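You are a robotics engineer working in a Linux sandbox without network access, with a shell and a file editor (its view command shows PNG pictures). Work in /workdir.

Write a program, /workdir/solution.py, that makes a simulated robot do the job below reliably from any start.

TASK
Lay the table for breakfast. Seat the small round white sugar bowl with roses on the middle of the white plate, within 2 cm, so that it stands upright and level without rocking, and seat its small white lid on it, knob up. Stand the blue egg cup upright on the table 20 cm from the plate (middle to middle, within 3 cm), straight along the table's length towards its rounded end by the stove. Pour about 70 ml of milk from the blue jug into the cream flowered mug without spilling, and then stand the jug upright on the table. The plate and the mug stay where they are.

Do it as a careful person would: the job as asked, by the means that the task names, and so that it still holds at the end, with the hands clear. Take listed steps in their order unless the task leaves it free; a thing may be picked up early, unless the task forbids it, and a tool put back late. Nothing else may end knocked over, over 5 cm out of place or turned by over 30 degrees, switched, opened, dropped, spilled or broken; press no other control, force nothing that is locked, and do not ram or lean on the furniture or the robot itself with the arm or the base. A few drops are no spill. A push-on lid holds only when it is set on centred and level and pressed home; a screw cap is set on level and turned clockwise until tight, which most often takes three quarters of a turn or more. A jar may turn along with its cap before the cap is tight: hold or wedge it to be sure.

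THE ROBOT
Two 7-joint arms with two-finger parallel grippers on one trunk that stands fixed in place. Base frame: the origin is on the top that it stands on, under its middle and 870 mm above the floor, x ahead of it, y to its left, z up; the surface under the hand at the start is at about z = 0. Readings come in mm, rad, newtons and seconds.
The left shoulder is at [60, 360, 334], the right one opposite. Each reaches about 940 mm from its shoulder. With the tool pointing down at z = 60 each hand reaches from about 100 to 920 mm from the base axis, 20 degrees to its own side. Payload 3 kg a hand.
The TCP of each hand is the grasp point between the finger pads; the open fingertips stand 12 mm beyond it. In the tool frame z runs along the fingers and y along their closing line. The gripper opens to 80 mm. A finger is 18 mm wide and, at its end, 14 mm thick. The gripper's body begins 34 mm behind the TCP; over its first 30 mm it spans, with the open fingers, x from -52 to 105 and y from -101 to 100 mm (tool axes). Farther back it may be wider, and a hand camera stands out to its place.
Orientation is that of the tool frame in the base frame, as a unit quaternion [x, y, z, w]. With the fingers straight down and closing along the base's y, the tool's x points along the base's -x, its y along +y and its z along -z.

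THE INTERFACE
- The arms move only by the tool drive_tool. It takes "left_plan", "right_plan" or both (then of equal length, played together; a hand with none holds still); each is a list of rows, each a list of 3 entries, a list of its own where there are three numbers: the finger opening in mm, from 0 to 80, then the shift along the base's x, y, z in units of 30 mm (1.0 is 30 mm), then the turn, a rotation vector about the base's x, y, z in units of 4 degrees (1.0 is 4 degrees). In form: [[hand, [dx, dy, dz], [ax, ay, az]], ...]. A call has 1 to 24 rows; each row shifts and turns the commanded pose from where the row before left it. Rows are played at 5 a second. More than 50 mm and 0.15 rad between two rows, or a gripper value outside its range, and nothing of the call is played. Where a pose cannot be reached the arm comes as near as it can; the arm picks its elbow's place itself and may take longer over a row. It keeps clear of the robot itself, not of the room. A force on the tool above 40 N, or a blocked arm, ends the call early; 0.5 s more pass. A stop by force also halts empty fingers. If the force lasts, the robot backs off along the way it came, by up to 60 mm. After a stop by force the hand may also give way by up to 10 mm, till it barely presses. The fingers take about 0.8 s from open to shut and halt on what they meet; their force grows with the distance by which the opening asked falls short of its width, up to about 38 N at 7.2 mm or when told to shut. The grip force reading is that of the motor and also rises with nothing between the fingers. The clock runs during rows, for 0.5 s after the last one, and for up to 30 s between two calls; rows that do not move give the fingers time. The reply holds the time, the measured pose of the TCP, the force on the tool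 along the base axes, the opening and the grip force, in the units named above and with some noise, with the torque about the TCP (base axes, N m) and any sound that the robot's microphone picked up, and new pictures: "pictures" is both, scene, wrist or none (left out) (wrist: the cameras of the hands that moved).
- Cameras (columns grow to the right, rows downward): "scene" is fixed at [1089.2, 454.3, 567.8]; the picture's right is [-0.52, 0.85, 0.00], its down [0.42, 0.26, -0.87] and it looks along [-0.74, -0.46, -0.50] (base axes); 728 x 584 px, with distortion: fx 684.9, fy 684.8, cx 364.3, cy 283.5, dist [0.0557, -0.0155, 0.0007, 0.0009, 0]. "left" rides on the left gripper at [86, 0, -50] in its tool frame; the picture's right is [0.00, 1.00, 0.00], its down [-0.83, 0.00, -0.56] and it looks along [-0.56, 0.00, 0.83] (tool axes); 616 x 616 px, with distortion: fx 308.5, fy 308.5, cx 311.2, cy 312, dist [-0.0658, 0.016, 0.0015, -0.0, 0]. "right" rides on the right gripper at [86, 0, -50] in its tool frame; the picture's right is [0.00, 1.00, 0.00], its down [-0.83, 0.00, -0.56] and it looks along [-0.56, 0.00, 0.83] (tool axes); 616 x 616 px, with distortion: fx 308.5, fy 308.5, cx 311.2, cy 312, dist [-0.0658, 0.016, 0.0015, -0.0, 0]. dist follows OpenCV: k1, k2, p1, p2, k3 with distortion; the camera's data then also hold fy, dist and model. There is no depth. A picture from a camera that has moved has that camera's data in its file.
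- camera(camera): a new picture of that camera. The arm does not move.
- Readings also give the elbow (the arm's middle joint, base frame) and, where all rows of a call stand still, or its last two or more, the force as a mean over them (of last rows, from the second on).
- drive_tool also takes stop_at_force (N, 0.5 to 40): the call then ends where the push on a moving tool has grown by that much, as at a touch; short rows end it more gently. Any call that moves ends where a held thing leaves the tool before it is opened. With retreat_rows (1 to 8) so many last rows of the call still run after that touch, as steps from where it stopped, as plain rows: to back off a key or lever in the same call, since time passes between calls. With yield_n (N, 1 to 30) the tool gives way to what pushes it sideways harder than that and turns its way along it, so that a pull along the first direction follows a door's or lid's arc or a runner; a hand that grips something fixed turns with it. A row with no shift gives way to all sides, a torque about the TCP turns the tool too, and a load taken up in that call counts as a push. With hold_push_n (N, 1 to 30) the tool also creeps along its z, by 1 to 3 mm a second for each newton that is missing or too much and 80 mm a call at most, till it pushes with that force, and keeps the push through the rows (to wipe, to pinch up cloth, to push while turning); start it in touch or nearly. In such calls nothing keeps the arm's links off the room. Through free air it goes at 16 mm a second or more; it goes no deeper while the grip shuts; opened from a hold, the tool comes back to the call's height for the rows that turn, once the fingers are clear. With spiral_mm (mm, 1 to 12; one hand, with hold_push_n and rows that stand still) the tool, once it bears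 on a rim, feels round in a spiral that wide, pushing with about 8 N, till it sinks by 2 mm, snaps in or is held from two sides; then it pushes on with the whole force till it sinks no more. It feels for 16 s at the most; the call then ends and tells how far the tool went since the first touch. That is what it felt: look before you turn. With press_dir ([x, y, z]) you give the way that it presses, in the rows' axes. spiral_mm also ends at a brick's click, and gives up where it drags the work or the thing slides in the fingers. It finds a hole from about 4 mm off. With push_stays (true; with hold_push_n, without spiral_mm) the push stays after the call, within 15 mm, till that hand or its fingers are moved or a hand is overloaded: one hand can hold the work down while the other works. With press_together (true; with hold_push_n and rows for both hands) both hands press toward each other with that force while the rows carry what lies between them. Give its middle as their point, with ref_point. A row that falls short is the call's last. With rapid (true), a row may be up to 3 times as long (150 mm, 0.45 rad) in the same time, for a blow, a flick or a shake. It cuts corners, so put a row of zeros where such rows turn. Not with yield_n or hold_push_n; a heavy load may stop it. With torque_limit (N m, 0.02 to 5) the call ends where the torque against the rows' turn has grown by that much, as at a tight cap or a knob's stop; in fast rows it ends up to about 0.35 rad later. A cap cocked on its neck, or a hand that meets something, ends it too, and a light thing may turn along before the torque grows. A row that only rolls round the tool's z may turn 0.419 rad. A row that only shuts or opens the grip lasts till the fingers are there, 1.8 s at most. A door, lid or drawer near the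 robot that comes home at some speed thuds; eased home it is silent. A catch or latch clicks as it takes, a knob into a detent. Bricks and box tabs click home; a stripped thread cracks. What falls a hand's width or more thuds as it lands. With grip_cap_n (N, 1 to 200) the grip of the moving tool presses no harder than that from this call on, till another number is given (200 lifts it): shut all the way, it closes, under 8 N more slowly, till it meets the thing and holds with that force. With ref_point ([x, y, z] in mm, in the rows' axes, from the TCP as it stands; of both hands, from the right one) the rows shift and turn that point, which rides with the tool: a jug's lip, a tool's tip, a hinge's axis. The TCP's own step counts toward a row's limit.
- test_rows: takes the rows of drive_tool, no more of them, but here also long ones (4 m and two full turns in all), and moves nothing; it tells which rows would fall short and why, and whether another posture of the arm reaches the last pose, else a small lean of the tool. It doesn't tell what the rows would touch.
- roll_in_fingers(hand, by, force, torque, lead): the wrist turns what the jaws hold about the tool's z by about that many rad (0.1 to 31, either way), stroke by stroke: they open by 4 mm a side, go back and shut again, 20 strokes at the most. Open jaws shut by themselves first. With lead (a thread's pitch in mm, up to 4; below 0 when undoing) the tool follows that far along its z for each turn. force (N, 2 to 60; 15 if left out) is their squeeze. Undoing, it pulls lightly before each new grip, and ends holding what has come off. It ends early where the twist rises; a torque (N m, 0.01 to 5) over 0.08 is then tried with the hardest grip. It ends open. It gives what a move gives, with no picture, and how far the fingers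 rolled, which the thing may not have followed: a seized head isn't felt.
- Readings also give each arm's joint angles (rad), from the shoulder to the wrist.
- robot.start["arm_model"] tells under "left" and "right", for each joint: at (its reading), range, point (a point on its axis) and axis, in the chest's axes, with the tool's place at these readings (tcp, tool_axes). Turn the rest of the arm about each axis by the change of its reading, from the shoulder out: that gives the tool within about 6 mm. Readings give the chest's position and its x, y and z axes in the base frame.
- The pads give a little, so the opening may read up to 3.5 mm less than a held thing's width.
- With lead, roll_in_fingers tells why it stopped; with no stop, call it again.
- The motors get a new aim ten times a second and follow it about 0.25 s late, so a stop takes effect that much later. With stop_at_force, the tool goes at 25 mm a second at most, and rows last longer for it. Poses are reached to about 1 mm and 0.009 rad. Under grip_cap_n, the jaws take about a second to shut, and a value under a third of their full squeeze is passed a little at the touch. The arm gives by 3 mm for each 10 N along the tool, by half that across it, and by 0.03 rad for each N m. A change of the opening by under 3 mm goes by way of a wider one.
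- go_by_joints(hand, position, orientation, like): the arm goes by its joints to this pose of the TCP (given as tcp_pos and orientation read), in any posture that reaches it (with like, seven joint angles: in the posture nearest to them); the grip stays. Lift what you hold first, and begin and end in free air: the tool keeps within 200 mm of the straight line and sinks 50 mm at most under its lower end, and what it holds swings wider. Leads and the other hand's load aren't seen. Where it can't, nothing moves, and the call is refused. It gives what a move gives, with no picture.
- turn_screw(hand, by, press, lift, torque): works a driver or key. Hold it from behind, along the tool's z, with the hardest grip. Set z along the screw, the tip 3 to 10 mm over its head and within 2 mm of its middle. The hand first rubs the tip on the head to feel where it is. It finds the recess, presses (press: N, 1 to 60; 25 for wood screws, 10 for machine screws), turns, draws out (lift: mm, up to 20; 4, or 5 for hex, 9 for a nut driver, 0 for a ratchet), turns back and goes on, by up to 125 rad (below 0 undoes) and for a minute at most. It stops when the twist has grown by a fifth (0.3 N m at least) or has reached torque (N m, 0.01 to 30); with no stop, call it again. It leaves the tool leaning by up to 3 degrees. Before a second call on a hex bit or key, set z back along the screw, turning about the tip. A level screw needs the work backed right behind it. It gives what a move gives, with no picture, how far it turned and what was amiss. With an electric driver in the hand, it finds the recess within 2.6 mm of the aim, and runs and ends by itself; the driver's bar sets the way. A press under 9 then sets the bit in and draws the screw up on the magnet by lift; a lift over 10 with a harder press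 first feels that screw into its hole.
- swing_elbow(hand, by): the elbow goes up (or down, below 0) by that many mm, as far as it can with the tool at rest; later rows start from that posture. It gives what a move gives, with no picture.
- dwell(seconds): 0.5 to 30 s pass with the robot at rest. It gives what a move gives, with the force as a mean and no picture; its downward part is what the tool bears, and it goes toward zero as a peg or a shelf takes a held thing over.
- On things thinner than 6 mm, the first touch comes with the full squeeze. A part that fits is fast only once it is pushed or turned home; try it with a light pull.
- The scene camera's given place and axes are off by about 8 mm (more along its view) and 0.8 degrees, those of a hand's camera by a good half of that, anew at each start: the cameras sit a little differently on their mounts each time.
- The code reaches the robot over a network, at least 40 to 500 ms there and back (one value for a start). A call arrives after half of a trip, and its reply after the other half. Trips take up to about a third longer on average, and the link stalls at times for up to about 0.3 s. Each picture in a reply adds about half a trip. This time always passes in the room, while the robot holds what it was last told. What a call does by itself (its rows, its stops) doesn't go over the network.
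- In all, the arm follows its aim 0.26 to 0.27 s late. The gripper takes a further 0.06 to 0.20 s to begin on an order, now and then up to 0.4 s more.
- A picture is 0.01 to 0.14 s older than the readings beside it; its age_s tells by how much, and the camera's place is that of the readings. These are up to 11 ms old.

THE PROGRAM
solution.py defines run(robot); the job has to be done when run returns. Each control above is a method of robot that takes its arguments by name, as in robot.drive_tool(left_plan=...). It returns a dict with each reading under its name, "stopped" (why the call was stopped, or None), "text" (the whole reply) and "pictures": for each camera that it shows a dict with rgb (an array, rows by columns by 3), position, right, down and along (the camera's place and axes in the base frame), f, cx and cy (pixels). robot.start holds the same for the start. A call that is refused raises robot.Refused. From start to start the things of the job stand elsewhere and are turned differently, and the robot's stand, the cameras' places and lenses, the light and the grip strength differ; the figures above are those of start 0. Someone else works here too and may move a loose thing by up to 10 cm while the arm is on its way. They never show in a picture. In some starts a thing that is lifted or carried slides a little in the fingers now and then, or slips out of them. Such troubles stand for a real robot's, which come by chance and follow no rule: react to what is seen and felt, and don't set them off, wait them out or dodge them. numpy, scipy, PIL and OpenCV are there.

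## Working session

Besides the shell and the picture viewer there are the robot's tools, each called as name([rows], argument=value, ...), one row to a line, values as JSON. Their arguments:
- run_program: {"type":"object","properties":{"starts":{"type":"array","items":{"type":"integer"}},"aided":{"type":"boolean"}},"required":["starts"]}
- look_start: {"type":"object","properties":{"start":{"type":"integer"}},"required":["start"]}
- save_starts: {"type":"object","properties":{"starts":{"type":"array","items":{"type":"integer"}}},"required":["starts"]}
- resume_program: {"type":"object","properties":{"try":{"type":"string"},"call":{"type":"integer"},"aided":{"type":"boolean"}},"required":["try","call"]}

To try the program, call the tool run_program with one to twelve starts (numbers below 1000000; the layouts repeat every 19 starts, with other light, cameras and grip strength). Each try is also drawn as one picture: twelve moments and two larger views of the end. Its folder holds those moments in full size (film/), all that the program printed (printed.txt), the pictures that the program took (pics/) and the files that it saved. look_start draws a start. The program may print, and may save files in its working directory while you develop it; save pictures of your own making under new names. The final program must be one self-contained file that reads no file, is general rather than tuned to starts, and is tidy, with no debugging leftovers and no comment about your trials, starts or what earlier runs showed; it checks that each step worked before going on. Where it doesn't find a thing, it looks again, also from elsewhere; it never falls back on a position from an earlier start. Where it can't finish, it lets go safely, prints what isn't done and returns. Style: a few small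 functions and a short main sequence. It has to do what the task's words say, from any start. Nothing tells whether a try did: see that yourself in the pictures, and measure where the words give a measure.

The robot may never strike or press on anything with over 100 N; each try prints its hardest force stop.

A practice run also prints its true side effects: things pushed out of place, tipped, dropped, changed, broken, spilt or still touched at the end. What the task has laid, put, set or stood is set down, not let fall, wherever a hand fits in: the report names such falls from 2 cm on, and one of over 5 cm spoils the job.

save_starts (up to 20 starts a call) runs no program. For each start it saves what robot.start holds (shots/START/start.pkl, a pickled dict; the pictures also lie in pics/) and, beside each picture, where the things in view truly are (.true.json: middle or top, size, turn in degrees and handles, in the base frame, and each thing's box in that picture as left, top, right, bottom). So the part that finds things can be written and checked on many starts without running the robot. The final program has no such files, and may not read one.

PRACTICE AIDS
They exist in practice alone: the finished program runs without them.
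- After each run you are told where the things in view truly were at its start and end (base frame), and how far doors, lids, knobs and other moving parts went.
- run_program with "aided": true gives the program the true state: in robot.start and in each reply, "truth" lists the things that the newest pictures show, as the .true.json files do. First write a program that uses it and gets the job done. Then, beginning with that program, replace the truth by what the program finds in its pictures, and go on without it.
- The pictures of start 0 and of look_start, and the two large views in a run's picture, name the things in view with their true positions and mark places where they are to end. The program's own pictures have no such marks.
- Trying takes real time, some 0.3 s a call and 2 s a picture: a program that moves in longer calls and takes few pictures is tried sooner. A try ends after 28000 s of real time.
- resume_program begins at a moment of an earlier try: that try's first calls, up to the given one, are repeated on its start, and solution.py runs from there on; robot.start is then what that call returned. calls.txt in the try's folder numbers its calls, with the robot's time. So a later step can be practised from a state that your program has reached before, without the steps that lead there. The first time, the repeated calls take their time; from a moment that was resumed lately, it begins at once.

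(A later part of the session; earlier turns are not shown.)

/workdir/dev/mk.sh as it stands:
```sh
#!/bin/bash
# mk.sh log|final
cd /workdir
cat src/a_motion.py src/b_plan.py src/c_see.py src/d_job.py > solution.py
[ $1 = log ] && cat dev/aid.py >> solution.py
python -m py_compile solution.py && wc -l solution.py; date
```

```bash
cd /workdir; cat src/a_motion.py src/b_plan.py
```

```text
"""Lay the table for breakfast: bowl on the plate, lid on the bowl, egg cup beside the plate, milk in the mug.

Lengths are in mm and angles in degrees. A pose is a 4 x 4 matrix in the base frame. A thing's pose lies under
its upright axis, with x towards the jug's spout, the mug's handle or one of the bowl's handles.
"""
from collections import namedtuple
from itertools import product

import cv2
import numpy as np
from scipy.spatial.transform import Rotation as Rot, Slerp

# The radius and the height of the room that each thing takes up.
SIZES = {'plate': (100, 20), 'bowl': (55, 78), 'lid': (40, 42), 'cup': (26, 62), 'jug': (42, 100), 'mug': (37, 64)}
# Height of the pads' middle on the thing, the opening that they come with, and the width that they then hold.
Hold = namedtuple('Hold', 'z opening least most')
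HOLDS = {'bowl': Hold(62.5, 80, 65, 78), 'lid': Hold(38, 36, 1.5, 19), 'cup': Hold(46.5, 80, 42, 54),
         'jug': Hold(84, 80, 55, 70), 'jug wall': Hold(82, 24, 2.5, 10)}
PLATE_WELL, LID_SEAT, JUG_LIP, CUP_DISTANCE = 6, 75, (39, 0, 100), 200
LIFT, CARRY_HEIGHT, CLEAR_HEIGHT, HOVER = 30, 140, 210, 75
MILK_ML, NEWTONS_PER_ML, ML_PER_DEGREE = 70, 0.0101, 5

# The jug, and the hand with its wrist, as balls in their own frames (x, y, z, radius).
JUG = np.array([(0, 0, 42, 38), (0, 0, 26, 34), (-50, 0, 60, 28)])
HAND = np.array([(0, y, -64, 32) for y in (-72, -36, 0, 36, 72)]
                + [(80, 0, -58, 28), (-32, 0, -56, 24), (0, 0, -120, 55), (0, 0, -180, 60), (0, 0, -240, 60)])
# The pole between the arms, and their bases, as upright cylinders (x, y, radius, bottom, top).
POLE = [(-12, 0, 50, 0, 125), (30, 0, 32, 80, 120)] + [(-0.18 * z, 0, 26, z - 40, z + 40) for z in range(160, 800, 80)]
BASES = [(x, y, radius, 0, top) for x, radius, top in ((60, 70, 400), (-10, 80, 120)) for y in (360, -360)]


class Setback(Exception):
    """A step did not go as it should."""


def frame(x=0, y=0, z=0, yaw=0, tilt=0):
    """The pose that is shifted, turned about z and then tilted about its own y."""
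    pose = np.eye(4)
    pose[:3, :3] = Rot.from_euler('ZY', [yaw, tilt], degrees=True).as_matrix()
    pose[:3, 3] = x, y, z
    return pose


def raised(pose, by):
    return frame(z=by) @ pose


def heading(pose):
    return np.degrees(np.arctan2(pose[1, 0], pose[0, 0]))


def turn_between(first, last):
    return (heading(last) - heading(first) + 180) % 360 - 180


def apart(first, last):
    return np.linalg.norm(first[:3, 3] - last[:3, 3])


def steps_between(poses):
    """The shifts and the turns (rotation vectors) from each pose to the next."""
    poses = np.asarray(poses)
    turns = Rot.from_matrix(poses[1:, :3, :3] @ poses[:-1, :3, :3].transpose(0, 2, 1))
    return np.diff(poses[:, :3, 3], axis=0), turns.as_rotvec(degrees=True)


def eased(poses, step, turn):
    """Poses at most a step and a turn apart along the given ones, starting and ending slowly."""
    poses = np.asarray(poses)
    shifts, turns = (np.linalg.norm(part, axis=1) for part in steps_between(poses))
    marks = np.r_[0, np.cumsum(np.maximum(shifts / step, turns / turn) + 1e-6)]
    times = np.cumsum([0, 1 / 3, 2 / 3] + [1] * int(marks[-1] - 1) + [2 / 3, 1 / 3])
    times = np.minimum(times / times[-1], 1) * marks[-1]
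    path = np.tile(np.eye(4), (len(times), 1, 1))
    path[:, :3, :3] = Slerp(marks, Rot.from_matrix(poses[:, :3, :3]))(times).as_matrix()
    path[:, :3, 3] = np.transpose([np.interp(times, marks, poses[:, axis, 3]) for axis in range(3)])
    return path


class Chain:
    """The kinematics of one arm, for many postures at once."""

    def __init__(self, model, chest):
        self.at, self.axes = np.array(model['at']), np.array(model['axis'])
        self.points, self.tcp = np.add(model['point'], chest), np.add(model['tcp'], chest)
        self.tool = np.transpose(model['tool_axes'])
        self.low, self.high = np.transpose(model['range'])
        self.low[3] = 0.5  # short of a straight elbow
        self.shoulder = self.points[0]

    def forward(self, joints):
        turn, shift, points, axes = np.tile(np.eye(3), (len(joints), 1, 1)), 0, [], []
        for angle, point, axis in zip((joints - self.at).T[..., None, None], self.points, self.axes):
            points.append(turn @ point + shift)
            axes.append(turn @ axis)
            cross = np.cross(np.eye(3), axis)
            turn = turn @ (np.eye(3) + np.sin(angle) * cross + (1 - np.cos(angle)) * (cross @ cross))
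            shift = points[-1] - turn @ point
        return turn @ self.tcp + shift, turn @ self.tool, np.stack(points, 1), np.stack(axes, 1)

    def elbow_up(self, poses):
        """Plain postures from which to solve for the poses."""
        wrist = poses[:, :3, 3] - 210 * poses[:, :3, 2] - self.shoulder
        bearing, sense = np.arctan2(wrist[:, 1], wrist[:, 0]), self.axes[0, 2]
        roll = sense * (bearing - np.arctan2(-poses[:, 0, 1], poses[:, 1, 1]))
        middle = (self.low[6] + self.high[6]) / 2
        joints = np.tile([0, 0, 0, 2.1, 0, 1.2, 0], (len(poses), 1))
        joints[:, 0], joints[:, 6] = sense * bearing, (roll - middle + np.pi) % (2 * np.pi) + middle - np.pi
        return joints

    def solve(self, poses, joints, rounds):
        """Joint angles for the poses, the joints' places, and the margin (rad) to the limits, below 0 if out of reach."""
        for left in range(rounds, 0, -1):
            tcp, tool, points, axes = self.forward(joints)
            twist = np.cross(tool, poses[:, :3, :3], axis=1).sum(2) / 2
            error = np.c_[(poses[:, :3, 3] - tcp) / 300, twist]
            rates = np.concatenate([np.cross(axes, tcp[:, None] - points) / 300, axes], 2)
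            offset = (2 * joints - self.low - self.high) / (self.high - self.low)
            drift = -(0.3 * offset ** 7 + joints * [0, 0, 0.15, 0, 0.05, 0, 0]) * (left > 3)
            need = error - np.einsum('nji,nj->ni', rates, drift)
            damped = rates.transpose(0, 2, 1) @ rates + 1e-3 * np.eye(6)
            change = drift + (rates @ np.linalg.solve(damped, need[..., None]))[..., 0]
            change /= np.maximum(1, abs(change).max(1, keepdims=True) / 0.4)
            joints = np.clip(joints + change, self.low, self.high)
        margin = np.minimum(joints - self.low, self.high - joints).min(1)
        return joints, points, np.where(np.linalg.norm(error, axis=1) < 0.01, margin, -1)


class Arm:
    """One arm with its fingers and camera."""

    def __init__(self, robot, side):
        self.robot, self.side, self.reply = robot, side, robot.start
        self.chain = Chain(robot.start['arm_model'][side], robot.start['chest position'])
        self.outward = np.sign(self.chain.shoulder[1])
        self.opening, self.camera_shift = 80, None

    def read(self, name):
        return self.reply[f'{self.side}_{name}']

    @property
    def pose(self):
        pose = frame(*self.read('tcp_pos'))
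        pose[:3, :3] = Rot.from_quat(self.read('orientation')).as_matrix()
        return pose

    def plan(self, poses):
        return [[self.opening, list(shift / 30), list(turn / 4)] for shift, turn in zip(*steps_between(poses))]

    def drive(self, rows, **options):
        self.reply = self.robot.drive_tool(**{f'{self.side}_plan': rows}, **options)
        return self.reply['stopped']

    def travel(self, poses, step, turn, **options):
        """Go along the poses and tell why the arm stopped, if it did."""
        path = eased([self.pose, *poses], step, turn)
        for first in range(0, len(path) - 1, 24):
            part = path[first:first + 25]
            if self.drive(self.plan(part), **options):
                return self.reply['stopped']
            shift, twist = steps_between([self.pose, part[-1]])
            if np.linalg.norm(shift) > 8 or np.linalg.norm(twist) > 3:
                return 'it fell short'
        return None

    def move(self, *poses, step=30, turn=6):
        why = self.travel(poses, step, turn)
        if why:
            raise Setback(f'the {self.side} arm stopped: {why}')

    def touch(self, pose, force):
        """Go slowly towards the pose till the hand meets something; tell how far above the pose it ended."""
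        why = self.travel([pose], 20, 4, stop_at_force=force)
        if why and 'as was asked' not in why:
            raise Setback(f'the {self.side} arm stopped: {why}')
        return self.pose[2, 3] - pose[2, 3]

    def can_follow(self, poses):
        reply = self.robot.test_rows(**{f'{self.side}_plan': self.plan([self.pose, *poses])})
        return not any('fall short' in key for key in reply)

    def jump(self, pose):
        """Go through free air to the pose, with the elbow up."""
        joints = self.chain.solve(pose[None], self.chain.elbow_up(pose[None]), 40)[0][0]
        self.reply = self.robot.go_by_joints(hand=self.side, position=list(pose[:3, 3]), like=list(joints),
                                             orientation=list(Rot.from_matrix(pose[:3, :3]).as_quat()))
        if self.reply['stopped']:
            raise Setback(f'the {self.side} arm stopped: {self.reply["stopped"]}')

    def park(self):
        pose = frame(330, 400 * self.outward, 620, 90 * self.outward, 195)
        if np.linalg.norm(self.pose - pose) > 5:
            self.jump(pose)

    def fingers(self, opening, **options):
        self.opening = opening
        self.drive([[opening, [0, 0, 0], [0, 0, 0]]], **options)

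    def holds(self, name):
        return self.opening == 0 and HOLDS[name].least < self.read('width') < HOLDS[name].most

    def weigh(self, seconds):
        self.reply = self.robot.dwell(seconds=seconds)
        return -self.read('mean force')[2]

    def picture(self):
        return self.robot.camera(camera=self.side)['pictures'][self.side]

    def view(self):
        return View(self.picture(), self.camera_shift)


def grasps(hold):
    """The ways to take a hold, as tool poses in the thing's frame, each with a cost."""
    if hold == 'jug wall':  # beside the handle, with the hand leaning back from the mug
        ways = [(28.5, 141 * side, 90 * side, 20, 0) for side in (1, -1)]
    else:  # from two sides, clear of any handles
        offs = {'bowl': (0, 25, -25, 50, -50), 'jug': (0, 30, -30)}.get(hold, range(0, 180, 30))
        ways = [(0, 0, half + off, lean, abs(off) / 200 * (hold in ('bowl', 'jug')))
                for half, off, lean in product((0, 180), offs, (0, 15, -15, 25, -25, 33, -33))]
    return [(frame(yaw=bearing) @ frame(radius, 0, HOLDS[hold].z, spin, 180 + lean) @ frame(z=-3.5), cost + (lean / 55) ** 2)
            for radius, bearing, spin, lean, cost in ways]


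def cylinders(things, but=None):
    """The room that the things take up, as upright cylinders (x, y, radius, bottom, top)."""
    bodies = [(name, *pose[:2, 3], SIZES[name][0], 0, pose[2, 3] + SIZES[name][1]) for name, pose in things.items()]
    handles = [(name, *(things[name] @ (x, 0, 0, 1))[:2], 22, 0, top) for name, x, top in (('jug', -56, 93), ('mug', 54, 60))]
    return [body for name, *body in bodies + handles if name != but]


def gap(centres, radii, obstacles):
    """For each set of balls, the least distance to the upright cylinders."""
    x, y, radius, bottom, top = np.transpose(obstacles)
    beside = np.hypot(centres[..., :1] - x, centres[..., 1:2] - y) - radius
    off = np.maximum(centres[..., 2:] - top, bottom - centres[..., 2:])
    return (np.hypot(np.maximum(beside, 0), np.maximum(off, 0)).min(2) - radii).min(1)


def carries(start, end, turn, obstacles):
    """Ways for a thing from the start to over the end, with their costs: straight or bent away from the robot,
    and either just above what stands near the way or high enough for the hand to pass over it all."""
    for bend in (0, 130):
        shares = np.linspace(0, 1, 25)
        points = np.linspace(start[:2, 3], end[:2], len(shares)) + np.outer(np.sin(np.pi * shares), (bend, 0))
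        low = LIFT + max([0] + [top for x, y, radius, _, top in obstacles if np.hypot(*(points - (x, y)).T).min() < radius + 90])
        for height in {low, max(low, CARRY_HEIGHT)}:
            way = [frame(*point, height, heading(start) + turn * share) for point, share in zip(points[::4], shares[::4])]
            yield [start, *way], abs(turn) / 1500 + bend / 2000 + height / 700


def put_routes(start, goal, obstacles, turns=(0, 60, -60, 120, -120, 180, -180)):
    return [(way + [frame(*goal, heading(way[-1]))], cost) for turn in turns for way, cost in carries(start, goal, turn, obstacles)]


def pouring_pose(mug, yaw, tilt):
    """The jug's pose at a tilt, with its lip just before the mug's middle and lower the more it tilts."""
    height = np.interp(tilt, [0, 25, 50, 58, 68], [195, 160, 114, 103, 94])
    return frame(*mug[:2], height, yaw) @ frame(-8, tilt=tilt) @ frame(*np.negative(JUG_LIP))


def pour_routes(start, mug, obstacles, turns=range(-180, 181, 15)):
    """Ways to pour, which start to tilt the jug over the mug or, where room is short, to one side of it."""
    routes = []
    for turn, aside in product(turns, np.array([(0, 0, 0), (100, 0, 0), (70, 70, 0), (70, -70, 0), (0, 100, 0), (0, -100, 0)])):
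        tilts = np.array([pouring_pose(mug + aside * share, heading(start) + turn, tilt)
                          for tilt, share in ((0, 1), (25, 1), (42, 0.5), (52, 0), (64, 0), (77, 0))])
        if gap(placed(JUG, tilts), JUG[:, 3], obstacles + POLE + BASES).min() > 6:
            routes += [(way + list(tilts[1:]), cost + 0.2 * aside.any()) for way, cost in carries(start, tilts[0, :3, 3], turn, obstacles)]
    return routes


def placed(balls, poses):
    return balls[:, :3] @ poses[:, :3, :3].transpose(0, 2, 1) + poses[:, None, :3, 3]


def ease(arm, paths, opening, obstacles, wall):
    """How easily the arm follows each path of tool poses: 1 with room to spare, 0 or less if it cannot."""
    fingers = [(0, side * (opening / 2 + out), z, 12) for side in (1, -1) for out, z in ((5, 0), (16, -22))]
    balls = np.r_[HAND, fingers]
    x, y, z = arm.chain.shoulder
    body = POLE + [(x, -y, 70, 0, 750), (x + 33, -y * 0.82, 60, z - 60, z + 60), (x - 70, -y, 80, 0, 120), (x - 70, y, 80, 0, 120)]
    score, alive, joints = np.ones(len(paths)), np.arange(len(paths)), arm.chain.elbow_up(paths[:, 0])
    for index in range(paths.shape[1]):
        joints, points, margin = arm.chain.solve(paths[alive, index], joints, 8 if index else 20)
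        hand = placed(balls, paths[alive, index])
        centres = np.concatenate([hand, np.linspace(points[:, 3], points[:, 5], 5, axis=1)], 1)
        radii = np.r_[balls[:, 3], [62] * 5]
        room = np.min([gap(centres, radii, obstacles), (centres[..., 2] + 5 - radii).min(1),
                       (wall[2] - centres[..., :2] @ wall[:2] - radii).min(1)], axis=0)
        near_self = np.min([gap(centres, radii, body), gap(hand, balls[:, 3], [(x, y, 70, 0, z)]),
                            np.hypot(points[:, 5, 0] - x, points[:, 5, 1] - y) - 175], axis=0)
        score[alive] = np.min([score[alive], (margin + 0.02) / 0.2, room / 25, (near_self + 10) / 45], axis=0)
        alive, joints = alive[score[alive] > 0], joints[score[alive] > 0]
    return score


def over(poses):
    """Where the tool starts and ends a reach for a thing: drawn back along the fingers, then above all things."""
    poses = poses @ frame(z=-HOVER)
    poses[..., 2, 3] = np.maximum(poses[..., 2, 3], CLEAR_HEIGHT)
    return poses


Plan = namedtuple('Plan', 'score arm hold grasp route')


def plans(arms, hold, routes, obstacles, wall):
    """For each arm and grasp the easiest of the routes, the best first."""
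    if not routes:
        return []
    routes, costs = (np.array(part) for part in zip(*routes))
    holds, found = grasps(hold), []
    paths = np.concatenate([routes @ grasp for grasp, _ in holds])
    paths = np.concatenate([over(paths[:, :1]), paths], axis=1)
    for arm in arms:
        scores = ease(arm, paths, HOLDS[hold].opening, obstacles, wall).reshape(len(holds), len(routes))
        scores = np.where(scores > 0, scores - costs, -np.inf)
        found += [Plan(row.max() - cost, arm, hold, grasp, routes[row.argmax()])
                  for row, (grasp, cost) in zip(scores, holds) if np.isfinite(row.max())]
    return sorted(found, key=lambda plan: -plan.score)
```

```bash
cd /workdir; cat src/c_see.py
```

```text
def circle(radius, z, spout=0):
    angles = np.linspace(-np.pi, np.pi, 121)
    radius = radius + spout * np.exp(-(angles / 0.345) ** 2)
    return np.c_[radius * np.cos(angles), radius * np.sin(angles), z + 0 * angles]


def handle(corners, radius, sides=(1,)):
    return [([(side * x, 0, z) for x, z in corners], beside) for side in sides for beside in (radius, -radius)]


def outline(*lines):
    """Cut lines (corners, how far beside them their edge shows) into short pieces: both ends and that distance."""
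    pieces = []
    for corners, beside in lines:
        marks = np.r_[0, np.cumsum(np.linalg.norm(np.diff(corners, axis=0), axis=1))]
        cuts = np.linspace(0, marks[-1], int(marks[-1] / 3) + 2)
        points = np.transpose([np.interp(cuts, marks, axis) for axis in np.transpose(corners)])
        pieces += [(first, last, beside) for first, last in zip(points, points[1:])]
    return [np.array(part) for part in zip(*pieces)]


BOWL_BODY = [(circle(26, 25), 21.5), *handle([(40, 75), (46, 75), (44, 50), (51, 31)], 2.6, (1, -1))]
OUTLINES = {
    'plate': outline((circle(99.9, 19.3), 0)),
    'bowl': outline(*[(circle(37.4, 78.7), 0)] * 2, *BOWL_BODY),
    'covered bowl': outline(*[(circle(40, 80), 0)] * 2, *BOWL_BODY),
    'lid': outline((circle(40, 5), 0)),
    'cup': outline(*[(circle(23, 61.7), 0)] * 2, (circle(8.8, 42.7), 15), (circle(20.5, 0), 0)),
    'mug': outline(*[(circle(32.9, 62.3), 0)] * 2, (circle(34.4, 7), 0),
                   *handle([(38, 52), (54, 52), (65, 46), (68, 33), (62, 19), (49, 12)], 5.6)),
    'jug': outline(*[(circle(29.5, 100, spout=8), 0)] * 2, (circle(8, 34), 29),
                   *handle([(36, 85), (49, 88), (63, 82), (72, 65), (67, 47), (53, 31), (41, 27)], 6, (-1,)))}
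TURNS = {'bowl': 90, 'covered bowl': 90, 'mug': 180, 'jug': 180}
# The edges of the open finger pads, in the tool frame.
PADS = outline(*[([(x, side * y, z) for x, y, z in line], 0) for side in (1, -1) for line in (
    [(8.8, 42, 10.2), (8.8, 48, 10.2)], [(8.8, 49.5, 8), (8.8, 49.5, -4.5)], [(8.8, 41, -4.9), (8.8, 49, -4.9)],
    [(7, 48.5, -4.9), (-7, 48.5, -4.9)], [(-8.8, 41, -4.9), (-8.8, 47.5, -4.9)])])


def edges(colours):
    """The edges of brightness and tint in a picture, as vectors at twice their angle: of length 1 unless faint."""
    colours = cv2.GaussianBlur(3 * colours - 2 * colours.mean(2, keepdims=True), (0, 0), 0.9)
    slopes = cv2.Sobel(colours, -1, 1, 0) + 1j * cv2.Sobel(colours, -1, 0, 1)
    doubled = (slopes ** 2).mean(2) / ((abs(slopes) ** 2).mean(2) + 0.075 ** 2)
    return np.dstack([doubled.real, doubled.imag]).astype(np.float32)


def sample(image, pixels, border=cv2.BORDER_CONSTANT):
    """The image at a table of pixels, given as complex numbers."""
    return cv2.remap(image, np.float32(pixels.real), np.float32(pixels.imag), cv2.INTER_LINEAR, borderMode=border)


def grid(*spans):
    return np.stack(np.meshgrid(*spans, indexing='ij'), -1)


def shifted(pose, reach, step):
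    """The pose shifted over a grid that reaches so far along x, y and z."""
    offsets = grid(*(step * np.arange(-int(far / step), int(far / step) + 1) for far in reach)).reshape(-1, 3)
    poses = np.tile(pose, (len(offsets), 1, 1))
    poses[:, :3, 3] += offsets
    return poses


class View:
    """A picture from a hand's camera, which sits off its given place by a shift along its own axes."""

    def __init__(self, picture, shift):
        self.colours = np.log(picture['rgb'] + np.float32(20))
        self.edges = edges(self.colours)
        self.white = np.percentile(self.colours[:400], 80, axis=(0, 1))
        self.axes = np.array([picture[key] for key in ('right', 'down', 'along')])
        self.position, self.dist = picture['position'] + shift @ self.axes, picture['dist']
        self.focal, self.centre = picture['f'], complex(picture['cx'] - 0.5, picture['cy'] - 0.5)

    def project(self, points):
        """The points' pixels as complex numbers, and the pixels per mm there."""
        right, down, depth = np.moveaxis((points - self.position) @ self.axes.T, -1, 0)
        depth = np.maximum(depth, np.hypot(right, down) / 1.8 + 1)
        x, y, (k1, k2, p1, p2, k3) = right / depth, down / depth, self.dist
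        r2 = x * x + y * y
        gain = 1 + r2 * (k1 + r2 * (k2 + r2 * k3)) + 2 * (p1 * y + p2 * x)
        return self.centre + self.focal * ((x + 1j * y) * gain + complex(p2, p1) * r2), self.focal / depth

    def shows(self, points):
        """Whether the points lie in the picture, ahead of the fingers."""
        pixels = self.project(points)[0]
        return (0 < pixels.real) & (pixels.real < self.colours.shape[1]) & (0 < pixels.imag) & (pixels.imag < 430)

    def shades(self, points):
        """The logarithms of the colours at a table of points, against the white of the table."""
        return sample(self.colours, self.project(points)[0], cv2.BORDER_REPLICATE) - np.float32(self.white)

    def support(self, pieces, poses):
        """How well the picture's edges follow an outline in each of the poses."""
        if len(poses) > 4000:
            return np.concatenate([self.support(pieces, part) for part in np.array_split(poses, 2)])
        (first, scale), (last, _) = (self.project(placed(ends, poses)) for ends in pieces[:2])
        across = 1j * (last - first) / (abs(last - first) + 1e-6)
        found = sample(self.edges, (first + last) / 2 + across * pieces[2] * scale)
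        return (found[..., 0] * (across ** 2).real + found[..., 1] * (across ** 2).imag).mean(1)

    def fit(self, pieces, pose, reach):
        """Shift the pose to where the outline fits best, and tell how well it fits."""
        step = 1.5 / self.project(pose[:3, 3])[1]
        for reach, step in ((reach, step), (np.minimum(reach, step), step / 4)):
            poses = shifted(pose, reach, step)
            scores = self.support(pieces, poses)
            pose = poses[scores.argmax()]
        return pose, scores.max()


def camera_shift(shots):
    """How a camera sits off its given place, from where the open finger pads show in pictures (with the tool's poses)."""
    views, shift = [(View(picture, np.zeros(3)), tool) for picture, tool in shots], np.zeros(3)
    for reach, step in ((16, 0.7), (1, 0.15)):
        trials = shift + shifted(frame(), [reach] * 3, step)[:, :3, 3] * (1, 1, 1.6)
        scores = 0
        for view, tool in views:
            poses = np.tile(tool, (len(trials), 1, 1))
            poses[:, :3, 3] -= trials @ view.axes
            scores += view.support(PADS, poses)
        shift = trials[scores.argmax()]
    return shift


def locate(views, kind, guess, reach, turn):
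    """The pose near a guess that fits the views best, and how well it fits the two clearest of them."""
    pieces, poses = OUTLINES[kind], [guess] * len(views)
    for reach, turn in ((reach, turn), (np.minimum(reach, 3), min(turn, 6)), (np.minimum(reach, 1), 0)):
        poses, scores = zip(*(view.fit(pieces, pose, reach) for view, pose in zip(views, poses)))
        turns = np.array([frame(yaw=yaw) for yaw in np.linspace(-turn, turn, 1 + min(4 * turn, 120))])
        best = sum(view.support(pieces, pose @ turns) for view, pose in zip(views, poses)).argmax()
        poses = [pose @ turns[best] for pose in poses]
    return np.average(poses, 0, np.maximum(scores, 0.01) ** 2), np.mean(sorted(scores)[-2:])


def rim_spots(views, kind):
    """The likeliest places on the table for a thing, going by its rim alone."""
    radius, _, height = abs(OUTLINES[kind][0][0])
    cells = grid(np.arange(-140, 720, 2), np.arange(-900, 900, 2), [height])[:, :, 0]
    around = (grid(*[np.arange(-52, 53)] * 2) @ (2j, 2))
    ring = np.exp(-((abs(around) - radius) / 2) ** 2)
    ring = ring / ring.sum() * np.exp(2j * np.angle(around))
    votes = []
    for view in views:
        found = edges(view.shades(cells)) * view.shows(cells)[..., None]
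        vote = cv2.filter2D(found[..., 0], -1, ring.real) + cv2.filter2D(found[..., 1], -1, ring.imag)
        votes.append(cv2.dilate(vote, np.ones((5, 5))))
    total = cv2.GaussianBlur(np.sort(votes, axis=0)[-3:].sum(0), (0, 0), 1.5)
    peaks = total == cv2.dilate(total, np.ones((25, 25)))
    return list(cells[peaks][np.argsort(-total[peaks])[:5], :2])


def colours_suit(views, kind, pose):
    """The jug and the egg cup are blue and nothing else is; the open bowl is dark inside and the lid is not."""
    radius, _, height = abs(OUTLINES[kind][0][0])
    body = placed(np.concatenate([circle(radius * 0.8, height * share) for share in (0.2, 0.5, 0.8)]), pose[None])
    mouth = placed(np.concatenate([circle(radius * share, height) for share in (0.2, 0.5, 0.7)]), pose[None])
    blue = np.mean([view.shades(body) @ (-1, 0, 1) > 0.4 for view in views])
    dark = np.percentile([np.percentile(view.shades(mouth)[..., 1], 20) for view in views], 20) < -0.62
    if kind in ('jug', 'cup'):
        return blue > 0.07
    return blue < 0.15 and dark == {'bowl': True, 'covered bowl': False, 'lid': False}.get(kind, dark)


def sightings(views, kind, plate):
    """The places where a kind of thing may stand, on the table or on the plate, each with how well it fits."""
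    middle = [] if plate is None else [plate[:2, 3]]
    for spot in rim_spots(views, kind) * (kind != 'covered bowl') + middle * ('bowl' in kind):
        guess = frame(*spot, PLATE_WELL * any(np.hypot(*(spot - at)) < 70 for at in middle))
        seen_in = [view for view in views if view.shows(raised(guess, 50)[:3, 3])]
        if len(seen_in) > 1:
            pose, score = locate(seen_in, kind, guess, (8, 8, 0), TURNS.get(kind, 0))
            if score > (0.45 if 'bowl' in kind else 0.58) and colours_suit(seen_in, kind, pose):
                yield score, kind, pose


def find_things(views):
    """The poses of the things that the views show, by name."""
    things = {}
    for kinds in (['plate'], ['jug'], ['cup'], ['mug', 'bowl', 'covered bowl'], ['lid']):
        found = [sighting for kind in kinds for sighting in sightings(views, kind, things.get('plate'))]
        for _, kind, pose in sorted(found, key=lambda sighting: -sighting[0]):
            names = {'bowl': pose, 'lid': raised(pose, LID_SEAT)} if kind == 'covered bowl' else {kind: pose}
            taken = [other for name, other in things.items() if name != 'plate']
            if not names.keys() & things.keys() and all(np.hypot(*(pose - other)[:2, 3]) > 55 for other in taken):
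                things.update(names)
    return things


def find_square_end(views):
    """The table's square end, where its whole width stops along one line: the way out over it, and how far it is."""
    found = []
    for view, yaw in product(views, [side + off for side in (90, -90) for off in range(-20, 21)]):
        way = frame(yaw=yaw)[:3, 0]
        outward = np.arange(250, 1000, 3)
        points = (330, 0, 0) + grid(outward, np.arange(-150, 151, 15)) @ [way, np.cross(way, (0, 0, 1))]
        light = np.clip(view.shades(points).mean(2), -0.8, -0.2)
        drop = (light[:-2] - light[2:] + light[:-2] - np.roll(light, -10, 0)[:-2]) * view.shows(points)[2:]
        steps = np.sort(drop, axis=1)[:, :-2].mean(1)
        found.append((steps.max(), way[:2], outward[steps.argmax() + 1] + 330 * way[0]))
    step, way, distance = max(found, key=lambda end: end[0])
    if step < 0.3:
        raise Setback("the table's ends are not seen")
    return way, distance
```

```bash
cd /workdir; cat src/d_job.py dev/aid.py
```

```text
Held = namedtuple('Held', 'arm hold trail')


class Table:
    """The two arms and what they know of the table."""

    def __init__(self, robot):
        self.robot, self.arms, self.held = robot, [Arm(robot, 'left'), Arm(robot, 'right')], None
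        self.things, self.to_round_end, self.wall = {}, None, None
        self.lid_seated, self.jug_moved, self.full_weight, self.poured = False, False, None, 0

    def survey(self, attempt):
        """Look the table over with both hands, from other places at each attempt."""
        views, shift = [], (0, 40, -30, 70)[attempt % 4]
        for arm in self.arms:
            arm.park()
        for arm in self.arms:
            shots = [(arm.picture(), arm.pose)]
            for y in (410, 130):
                arm.jump(frame(385 + shift, (y - shift) * arm.outward, 420, 0, 206 - shift / 10))
                shots.append((arm.picture(), arm.pose))
            arm.park()
            if arm.camera_shift is None:
                arm.camera_shift = camera_shift(shots)
            views += [View(picture, arm.camera_shift) for picture, _ in shots]
        if self.wall is None:
            way, distance = find_square_end(views)
            self.to_round_end, self.wall = -way, np.r_[way, distance + 100]
        self.things = find_things(views)
        missing = [name for name in SIZES if name not in self.things]
        if missing:
            raise Setback(f'not seen standing: {", ".join(missing)}')

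    def look(self, view, name, least=0.5):
        """Find a thing exactly, near where it is thought to be; at least a share of its outline must show."""
        pose, score = locate([view], name, self.things[name], (14, 14, 0), TURNS.get(name, 0))
        if score < least:
            raise Setback(f'the {name} is not where it was')
        self.things[name] = pose
        return pose

    def goal(self, name):
        """Where a thing belongs."""
        if name == 'lid':
            return raised(self.things['bowl'], LID_SEAT)
        return frame(*{'bowl': (0, 0, PLATE_WELL), 'cup': CUP_DISTANCE * self.to_round_end}[name]) @ self.things['plate']

    def undone(self):
        steps = [name for name in ('bowl', 'lid', 'cup') if name not in self.things or apart(self.things[name], self.goal(name)) > 16
                 or name == 'lid' and not self.lid_seated]
        return steps + ['milk'] * (self.poured < MILK_ML - 10)

    def free_spots(self, name):
        """A few clear places on the table, well apart."""
        spots = grid(range(240, 481, 40), range(-520, 521, 40), [0]).reshape(-1, 3)
        room = np.minimum(gap(spots[:, None], 0, cylinders(self.things, name) + POLE + BASES), self.wall[2] - 150 - spots[:, :2] @ self.wall[:2])
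        chosen = []
        for index in np.argsort(-room):
            if room[index] > 100 and all(np.linalg.norm(spots[index] - spot) > 150 for spot in chosen):
                chosen.append(spots[index])
        return chosen

    def approach(self, options):
        """Bring a hand over the start of the first plan that its arm can follow, if need be by the plan's way back."""
        for plan, entry in product(options[:15], (0, 4, 7)):
            path = plan.route @ plan.grasp
            way_in = over(path[entry::-1])
            for arm in self.arms:
                if arm is not plan.arm:
                    arm.park()
            try:
                plan.arm.jump(way_in[0])
            except self.robot.Refused:
                continue
            if plan.arm.can_follow([*way_in[1:], *path]):
                plan.arm.move(*way_in)
                return plan
        return None

    def reach(self, name, hold, routes, least=-np.inf):
        """Plan among the routes that a function gives and go over the thing; plan again if it then proves to be turned."""
        obstacles = cylinders(self.things, name)
        for _ in range(3):
            options = plans(self.arms, hold, routes(self.things[name], obstacles), obstacles, self.wall)
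            plan = self.approach([plan for plan in options if plan.score > least])
            if not plan or abs(turn_between(plan.route[0], self.look(plan.arm.view(), name))) < 12:
                return plan
        raise Setback(f'the {name} looks turned each time')

    def pick(self, name, plan):
        """Look from close by, take the thing and lift it a little."""
        arm, grasp = plan.arm, plan.grasp
        arm.opening = HOLDS[plan.hold].opening
        arm.move(self.things[name] @ grasp @ frame(z=-HOVER))
        start = self.look(arm.view(), name, 0.4)
        if abs(turn_between(plan.route[0], start)) > 15:
            raise Setback(f'the {name} is not as it was')
        arm.move(start @ grasp @ frame(z=-45))
        if arm.touch(start @ grasp, 4) > 3:
            raise Setback(f'the fingers met something over the {name}')
        arm.fingers(0, grip_cap_n=25)
        if not arm.holds(plan.hold):
            raise Setback(f'the fingers did not close on the {name} as they should')
        self.held = Held(arm, plan.hold, [start @ grasp])
        self.take_along([raised(start, 15) @ grasp], step=8)

    def take_along(self, poses, step=20, turn=5):
        arm, hold, trail = self.held
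        arm.move(*poses, step=step, turn=turn)
        trail.extend(poses)
        if not arm.holds(hold):
            raise Setback('the fingers lost their hold')

    def grasp_seen(self, view, name, grasp):
        """The tool's pose on the thing that it holds, as the camera shows it."""
        tool = self.held.arm.pose
        pose, score = locate([view], name, tool @ np.linalg.inv(grasp), (8, 8, 3), 10 * (name in TURNS))
        if score < 0.3:
            raise Setback(f'the {name} does not sit in the fingers as it should')
        return np.linalg.inv(pose) @ tool

    def set_down(self, pose):
        """Lower what is held till it stands, let go and draw back."""
        arm, hold, _ = self.held
        high = arm.touch(raised(pose, -12), 2.5) - 12
        if not -11 < high < 8:
            self.held.trail.append(raised(pose, 30))
            raise Setback(f'the {hold} did not come to rest at its height')
        self.held = None
        arm.fingers(HOLDS[hold].opening)
        arm.move(arm.pose @ frame(z=-HOVER), step=20)

    def let_go(self):
        """Take what is held back to where it stood, and draw the hands up."""
        if self.held and self.held.arm.holds(self.held.hold):
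            arm, _, trail = self.held
            arm.move(*trail[:0:-1], step=15, turn=4)
            del trail[1:]
            self.set_down(trail[0])
        self.held = None
        for arm in self.arms:
            if arm.pose[2, 3] < CLEAR_HEIGHT - 5:
                arm.fingers(max(arm.opening, 24))
                arm.move(arm.pose @ frame(z=-HOVER), over(arm.pose), step=20)
            arm.fingers(80)

    def put(self, name, routes, onto=None):
        """Move a thing by one of the routes; if it goes onto another thing, centre it on that by sight."""
        plan = self.reach(name, name, routes)
        if not plan:
            raise Setback(f'no arm can take the {name} there')
        arm, grasp, end = plan.arm, plan.grasp, plan.route[-1].copy()
        self.pick(name, plan)
        self.take_along(plan.route[1:-1] @ grasp)
        if onto:
            aside = frame(yaw=heading(arm.pose))[:2, 0] * -60
            if arm.can_follow([frame(*aside) @ arm.pose]):
                self.take_along([frame(*aside) @ arm.pose])
            view = arm.view()
            end[:2, 3], grasp = self.look(view, onto, 0.3)[:2, 3], self.grasp_seen(view, name, grasp)
            self.take_along([frame(*end[:2, 3], plan.route[-2][2, 3], heading(end)) @ grasp])
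        self.take_along([raised(end, 25) @ grasp])
        self.set_down(end @ grasp)
        self.things[name] = end
        arm.move(over(end @ grasp))
        self.look(arm.view(), name)
        self.let_go()

    def put_aside(self, name):
        self.put(name, lambda start, obstacles: [route for spot in self.free_spots(name)[:3] for route in put_routes(start, spot, obstacles, [0])])

    def lay(self, name):
        """Put the bowl, the lid or the egg cup where it belongs."""
        if name == 'bowl' and apart(self.things['lid'], self.goal('lid')) < 20:
            self.put_aside('lid')
        self.put(name, lambda start, obstacles: put_routes(start, self.goal(name)[:3, 3], obstacles), {'bowl': 'plate', 'lid': 'bowl'}.get(name))
        self.lid_seated = apart(self.things['lid'], self.goal('lid')) < 3.5 if name == 'lid' else self.lid_seated
        if name in self.undone():
            raise Setback(f'the {name} is off its place')

    def stand_jug_handily(self):
        """Stand the jug in a place and turned in a way from which an arm can pour."""
        mug, obstacles, stands = self.things['mug'][:3, 3], cylinders(self.things, 'jug'), []
        for spot in self.free_spots('jug')[:6]:
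            routes = [route for yaw in range(0, 360, 15) for route in pour_routes(frame(*spot, yaw), mug, obstacles, [0])]
            stands += plans(self.arms, 'jug wall', routes, obstacles, self.wall)
        self.put('jug', lambda start, obstacles: [
            (route, cost - stand.score) for stand in stands
            for route, cost in put_routes(start, stand.route[0][:3, 3], obstacles, [turn_between(start, stand.route[0])])])
        self.jug_moved = True

    def take_jug_to_mug(self):
        """Bring the jug, tilted short of pouring, to the mug, and return the grasp on it."""
        def routes(start, obstacles):
            return pour_routes(start, self.things['mug'][:3, 3], obstacles)
        plan = not self.jug_moved and self.reach('jug', 'jug wall', routes, -0.1)
        if not plan and not self.jug_moved:
            self.stand_jug_handily()
        plan = plan or self.reach('jug', 'jug wall', routes)
        if not plan:
            self.jug_moved = False
            raise Setback('no arm can pour from the jug')
        self.pick('jug', plan)
        arm, planned_mug, seen = plan.arm, self.things['mug'], False
        grasp = self.grasp_seen(arm.view(), 'jug', plan.grasp)
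        self.full_weight = self.full_weight or arm.weigh(30)
        self.take_along(plan.route[1:7] @ grasp)
        for pose in plan.route[7:11]:
            self.take_along([frame(*(self.things['mug'] - planned_mug)[:3, 3]) @ pose @ grasp], step=12, turn=3)
            view = None if seen else arm.view()
            if view and view.shows(raised(planned_mug, SIZES['mug'][1])[:3, 3]):
                seen = self.look(view, 'mug', 0.35) is not None
        return grasp, heading(plan.route[7])

    def pour(self):
        """Tilt the jug step by step till it has lost the milk's weight, then stand it back."""
        grasp, yaw = self.take_jug_to_mug()
        tilt = 52
        while tilt < 95:
            self.poured = (self.full_weight - self.held.arm.weigh(3 if self.poured < 30 else 20)) / NEWTONS_PER_ML
            if self.poured > MILK_ML - 3:
                break
            tilt += np.clip(0.7 * (MILK_ML - self.poured) / ML_PER_DEGREE, 0.8, 4)
            self.take_along([pouring_pose(self.things['mug'][:3, 3], yaw, tilt) @ grasp], step=8, turn=1.5)
        self.let_go()


def run(robot):
    table = Table(robot)
    for attempt in range(8):
        try:
            table.let_go()
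            table.survey(attempt)
            if not table.undone():
                print('The table is laid.')
                return
            while table.undone():
                step = table.undone()[0]
                table.pour() if step == 'milk' else table.lay(step)
        except (Setback, robot.Refused) as why:
            print(f'Setback: {why}.')
    table.let_go()
    print('Not done:', ', '.join(table.undone()))


# ---- development aids: log pictures, print errors against the truth (never used for control) ----
import pickle, time, traceback, sys
NAMES={'rose sugar bowl': 'bowl', 'sugar bowl lid': 'lid', 'egg cup': 'cup', 'milk jug': 'jug', 'flowered mug': 'mug', 'side plate': 'plate', 'work table': 'table'}
LOG=[]; LAST={}
def parse(lst):
    T={}
    for t in lst or []:
        k=NAMES.get(t['name'])
        if k is None: continue
        c=t.get('centre',t.get('top')); z=t['foot_top_z'][0] if 'foot_top_z' in t else 0
        P=frame(c[0],c[1],z,t['yaw'])
        if k=='jug': P=P@frame(-19,0,0,180)
        if k=='mug': P=P@frame(-19.5)
        T[k]=P; LAST['tilt',k]=t.get('tilt')
    return T
def _picture(self):
    r=self.robot.camera(camera=self.side); pic=r['pictures'][self.side]; pic['truth']=r.get('truth'); LAST.update(parse(pic['truth'])); LAST['t']=r['time']
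    e=dict(pic); e['rgb']=cv2.imencode('.png',pic['rgb'])[1]; f=sys._getframe(1).f_code.co_name
    LOG.append(dict(tag='' if f=='survey' else '?',side=self.side,pic=e,pose=self.pose,width=self.read('width'),time=r['time']))
    return pic
Arm.picture=_picture
def err(k,P):
    if k not in LAST: return ''
    m=180 if k=='bowl' else 360
    return f"err {np.round((P-LAST[k])[:3,3],1)}"+(f" yaw {(turn_between(LAST[k],P)+m/2)%m-m/2:.0f}" if k in TURNS else '')+(f" TILT {LAST['tilt',k]}" if (LAST['tilt',k] or 0)>2 else '')
_locate=locate
def locate(views,kind,guess,reach,turn):
    P,s=_locate(views,kind,guess,reach,turn); f=sys._getframe(1).f_code.co_name
    if f!='sightings':
        LOG[-1].setdefault('fits',[]).append((kind,guess,P,s)); LOG[-1]['tag']=kind; LOG[-1]['shift']=(views[0].position-LOG[-1]['pic']['position'])@views[0].axes.T
        print(f"   #{len(LOG)-1} {f} {kind} score {s:.2f} moved {np.round((P-guess)[:3,3],1)} {turn_between(guess,P):.0f} {err(kind,P)}")
    return P,s
_find=find_things
def find_things(views):
    T=_find(views); print(f"survey #{len(LOG)-6} t {LAST['t']:.0f}",' | '.join(f"{k} {err(k,P) or np.round(P[:3,3])}" for k,P in T.items())); return T
_approach=Table.approach
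def approach(self,options):
    p=_approach(self,options)
    print('plan',len(options),'->',p and (f"#{[o is p for o in options].index(True)} {p.hold} {p.arm.side} score {p.score:.2f} lean {np.degrees(np.arcsin(p.grasp[2,0])):.0f} spin {heading(p.grasp):.0f} height {p.route[1,2,3]:.0f} to {np.round(p.route[7,:3,3])} t {p.arm.reply['time']:.0f}"))
    return p
Table.approach=approach
_fingers=Arm.fingers
def fingers(self,opening,**kw):
    _fingers(self,opening,**kw)
    if opening==0: print('   grip',self.read('width'),self.read('grasp_force'),self.read('contact_force'),self.reply['stopped'])
Arm.fingers=fingers
_touch=Arm.touch
def touch(self,pose,force):
    h=_touch(self,pose,force)
    if force<3: print('   contact',round(h-12,1))
    return h
Arm.touch=touch
_weigh=Arm.weigh
def weigh(self,seconds):
    w=_weigh(self,seconds); LAST.setdefault('w',w); print(f"   weigh {seconds}s {w:.2f} -> {(LAST['w']-w)/NEWTONS_PER_ML:.0f} ml"); return w
Arm.weigh=weigh
_run=run
def run(robot):
    try: _run(robot)
    except Exception: print(traceback.format_exc())
    pickle.dump(LOG,open('log.pkl','wb'))
```

run_program(starts=[26,36,25], aided=true)

```text
start 26: the program ran to its end; ended at 8 s after 5 calls; force stops 0; side effects: none; picture: runs/023_start26/film.png
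truly, at the start (base frame, mm): rose sugar bowl middle [270.0, -344.0, 39.0], turned -22.0 degrees; side plate top [285.0, -140.0, 6.0], turned -180.0 degrees; sugar bowl lid middle [387.0, -477.0, 21.0], turned -176.0 degrees; egg cup middle [522.0, -292.0, 31.0], turned 102.0 degrees; work table top [250.0, 60.0, 0.0], turned -180.0 degrees; milk jug middle [322.0, 239.0, 50.0], turned -25.0 degrees; flowered mug middle [416.0, 74.0, 32.0], turned -48.0 degrees; side plate middle [285.0, -140.0, 10.0], turned -180.0 degrees
truly, at the end (base frame, mm): rose sugar bowl middle [270.0, -344.0, 39.0], turned -22.0 degrees; side plate top [285.0, -140.0, 6.0], turned -180.0 degrees; sugar bowl lid middle [387.0, -477.0, 21.0], turned -176.0 degrees; egg cup middle [522.0, -292.0, 31.0], turned 102.0 degrees; work table top [250.0, 60.0, 0.0], turned -180.0 degrees; milk jug middle [322.0, 239.0, 50.0], turned -25.0 degrees; flowered mug middle [416.0, 74.0, 32.0], turned -48.0 degrees
Traceback (most recent call last):
  File "solution.py", line 835, in run
    try: _run(robot)
         ~~~~^^^^^^^
  File "solution.py", line 764, in run
    table.survey(attempt)
    ~~~~~~~~~~~~^^^^^^^^^
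  File "solution.py", line 549, in survey
    shots = [(arm.picture(), arm.pose)]
              ~~~~~~~~~~~^^
  File "solution.py", line 793, in _picture
    r=self.robot.camera(camera=self.side); pic=r['pictures'][self.side]; pic['truth']=r.get('truth'); LAST.update(parse(pic['truth'])); LAST['t']=r['time']
                                                                                                                                                  ~^^^^^^^^
KeyError: 'time'

start 36: the program ran to its end; ended at 9 s after 5 calls; force stops 0; side effects: none; picture: runs/023_start36/film.png
truly, at the start (base frame, mm): rose sugar bowl middle [25.0, -152.0, 39.0], turned -45.0 degrees; side plate top [164.0, 34.0, 6.0], turned -180.0 degrees; sugar bowl lid middle [336.0, -136.0, 21.0], turned -163.0 degrees; egg cup middle [436.0, 90.0, 31.0], turned -141.0 degrees; milk jug middle [254.0, 499.0, 50.0], turned 72.0 degrees; flowered mug middle [471.0, 387.0, 32.0], turned -55.0 degrees; side plate middle [164.0, 34.0, 10.0], turned -180.0 degrees
truly, at the end (base frame, mm): rose sugar bowl middle [25.0, -152.0, 39.0], turned -45.0 degrees; side plate top [164.0, 34.0, 6.0], turned -180.0 degrees; sugar bowl lid middle [336.0, -136.0, 21.0], turned -163.0 degrees; egg cup middle [436.0, 90.0, 31.0], turned -141.0 degrees; work table top [200.0, 60.0, 0.0], turned -180.0 degrees; milk jug middle [254.0, 499.0, 50.0], turned 72.0 degrees; flowered mug middle [471.0, 387.0, 32.0], turned -55.0 degrees
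Traceback (most recent call last):
  File "solution.py", line 835, in run
    try: _run(robot)
         ~~~~^^^^^^^
  File "solution.py", line 764, in run
    table.survey(attempt)
    ~~~~~~~~~~~~^^^^^^^^^
  File "solution.py", line 549, in survey
    shots = [(arm.picture(), arm.pose)]
              ~~~~~~~~~~~^^
  File "solution.py", line 793, in _picture
    r=self.robot.camera(camera=self.side); pic=r['pictures'][self.side]; pic['truth']=r.get('truth'); LAST.update(parse(pic['truth'])); LAST['t']=r['time']
                                                                                                                                                  ~^^^^^^^^
KeyError: 'time'

start 25: the program ran to its end; ended at 7 s after 5 calls; force stops 0; side effects: none; picture: runs/023_start25/film.png
truly, at the start (base frame, mm): rose sugar bowl middle [244.0, 457.0, 39.0], turned -124.0 degrees; side plate top [478.0, -44.0, 6.0], turned 0.0 degrees; sugar bowl lid middle [407.0, 341.0, 21.0], turned 103.0 degrees; egg cup middle [335.0, -42.0, 31.0], turned 170.0 degrees; work table top [250.0, -10.0, 0.0], turned 0.0 degrees; milk jug middle [509.0, -324.0, 50.0], turned 145.0 degrees; flowered mug middle [256.0, -389.0, 32.0], turned -125.0 degrees; side plate middle [478.0, -44.0, 10.0], turned 0.0 degrees
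truly, at the end (base frame, mm): rose sugar bowl middle [244.0, 457.0, 39.0], turned -124.0 degrees; side plate top [478.0, -44.0, 6.0], turned 0.0 degrees; sugar bowl lid middle [407.0, 341.0, 21.0], turned 103.0 degrees; egg cup middle [335.0, -42.0, 31.0], turned 170.0 degrees; work table top [250.0, -10.0, 0.0], turned 0.0 degrees; milk jug middle [509.0, -324.0, 50.0], turned 145.0 degrees; flowered mug middle [256.0, -389.0, 32.0], turned -125.0 degrees
Traceback (most recent call last):
  File "solution.py", line 835, in run
    try: _run(robot)
         ~~~~^^^^^^^
  File "solution.py", line 764, in run
    table.survey(attempt)
    ~~~~~~~~~~~~^^^^^^^^^
  File "solution.py", line 549, in survey
    shots = [(arm.picture(), arm.pose)]
              ~~~~~~~~~~~^^
  File "solution.py", line 793, in _picture
    r=self.robot.camera(camera=self.side); pic=r['pictures'][self.side]; pic['truth']=r.get('truth'); LAST.update(parse(pic['truth'])); LAST['t']=r['time']
                                                                                                                                                  ~^^^^^^^^
KeyError: 'time'
```

```bash
cd /workdir; sed -i "s/LAST\['t'\]=r\['time'\]/LAST['t']=self.reply['time']/; s/time=r\['time'\]/time=self.reply['time']/" dev/aid.py; dev/mk.sh log
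```

```text
837 solution.py
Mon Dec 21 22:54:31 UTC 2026
```

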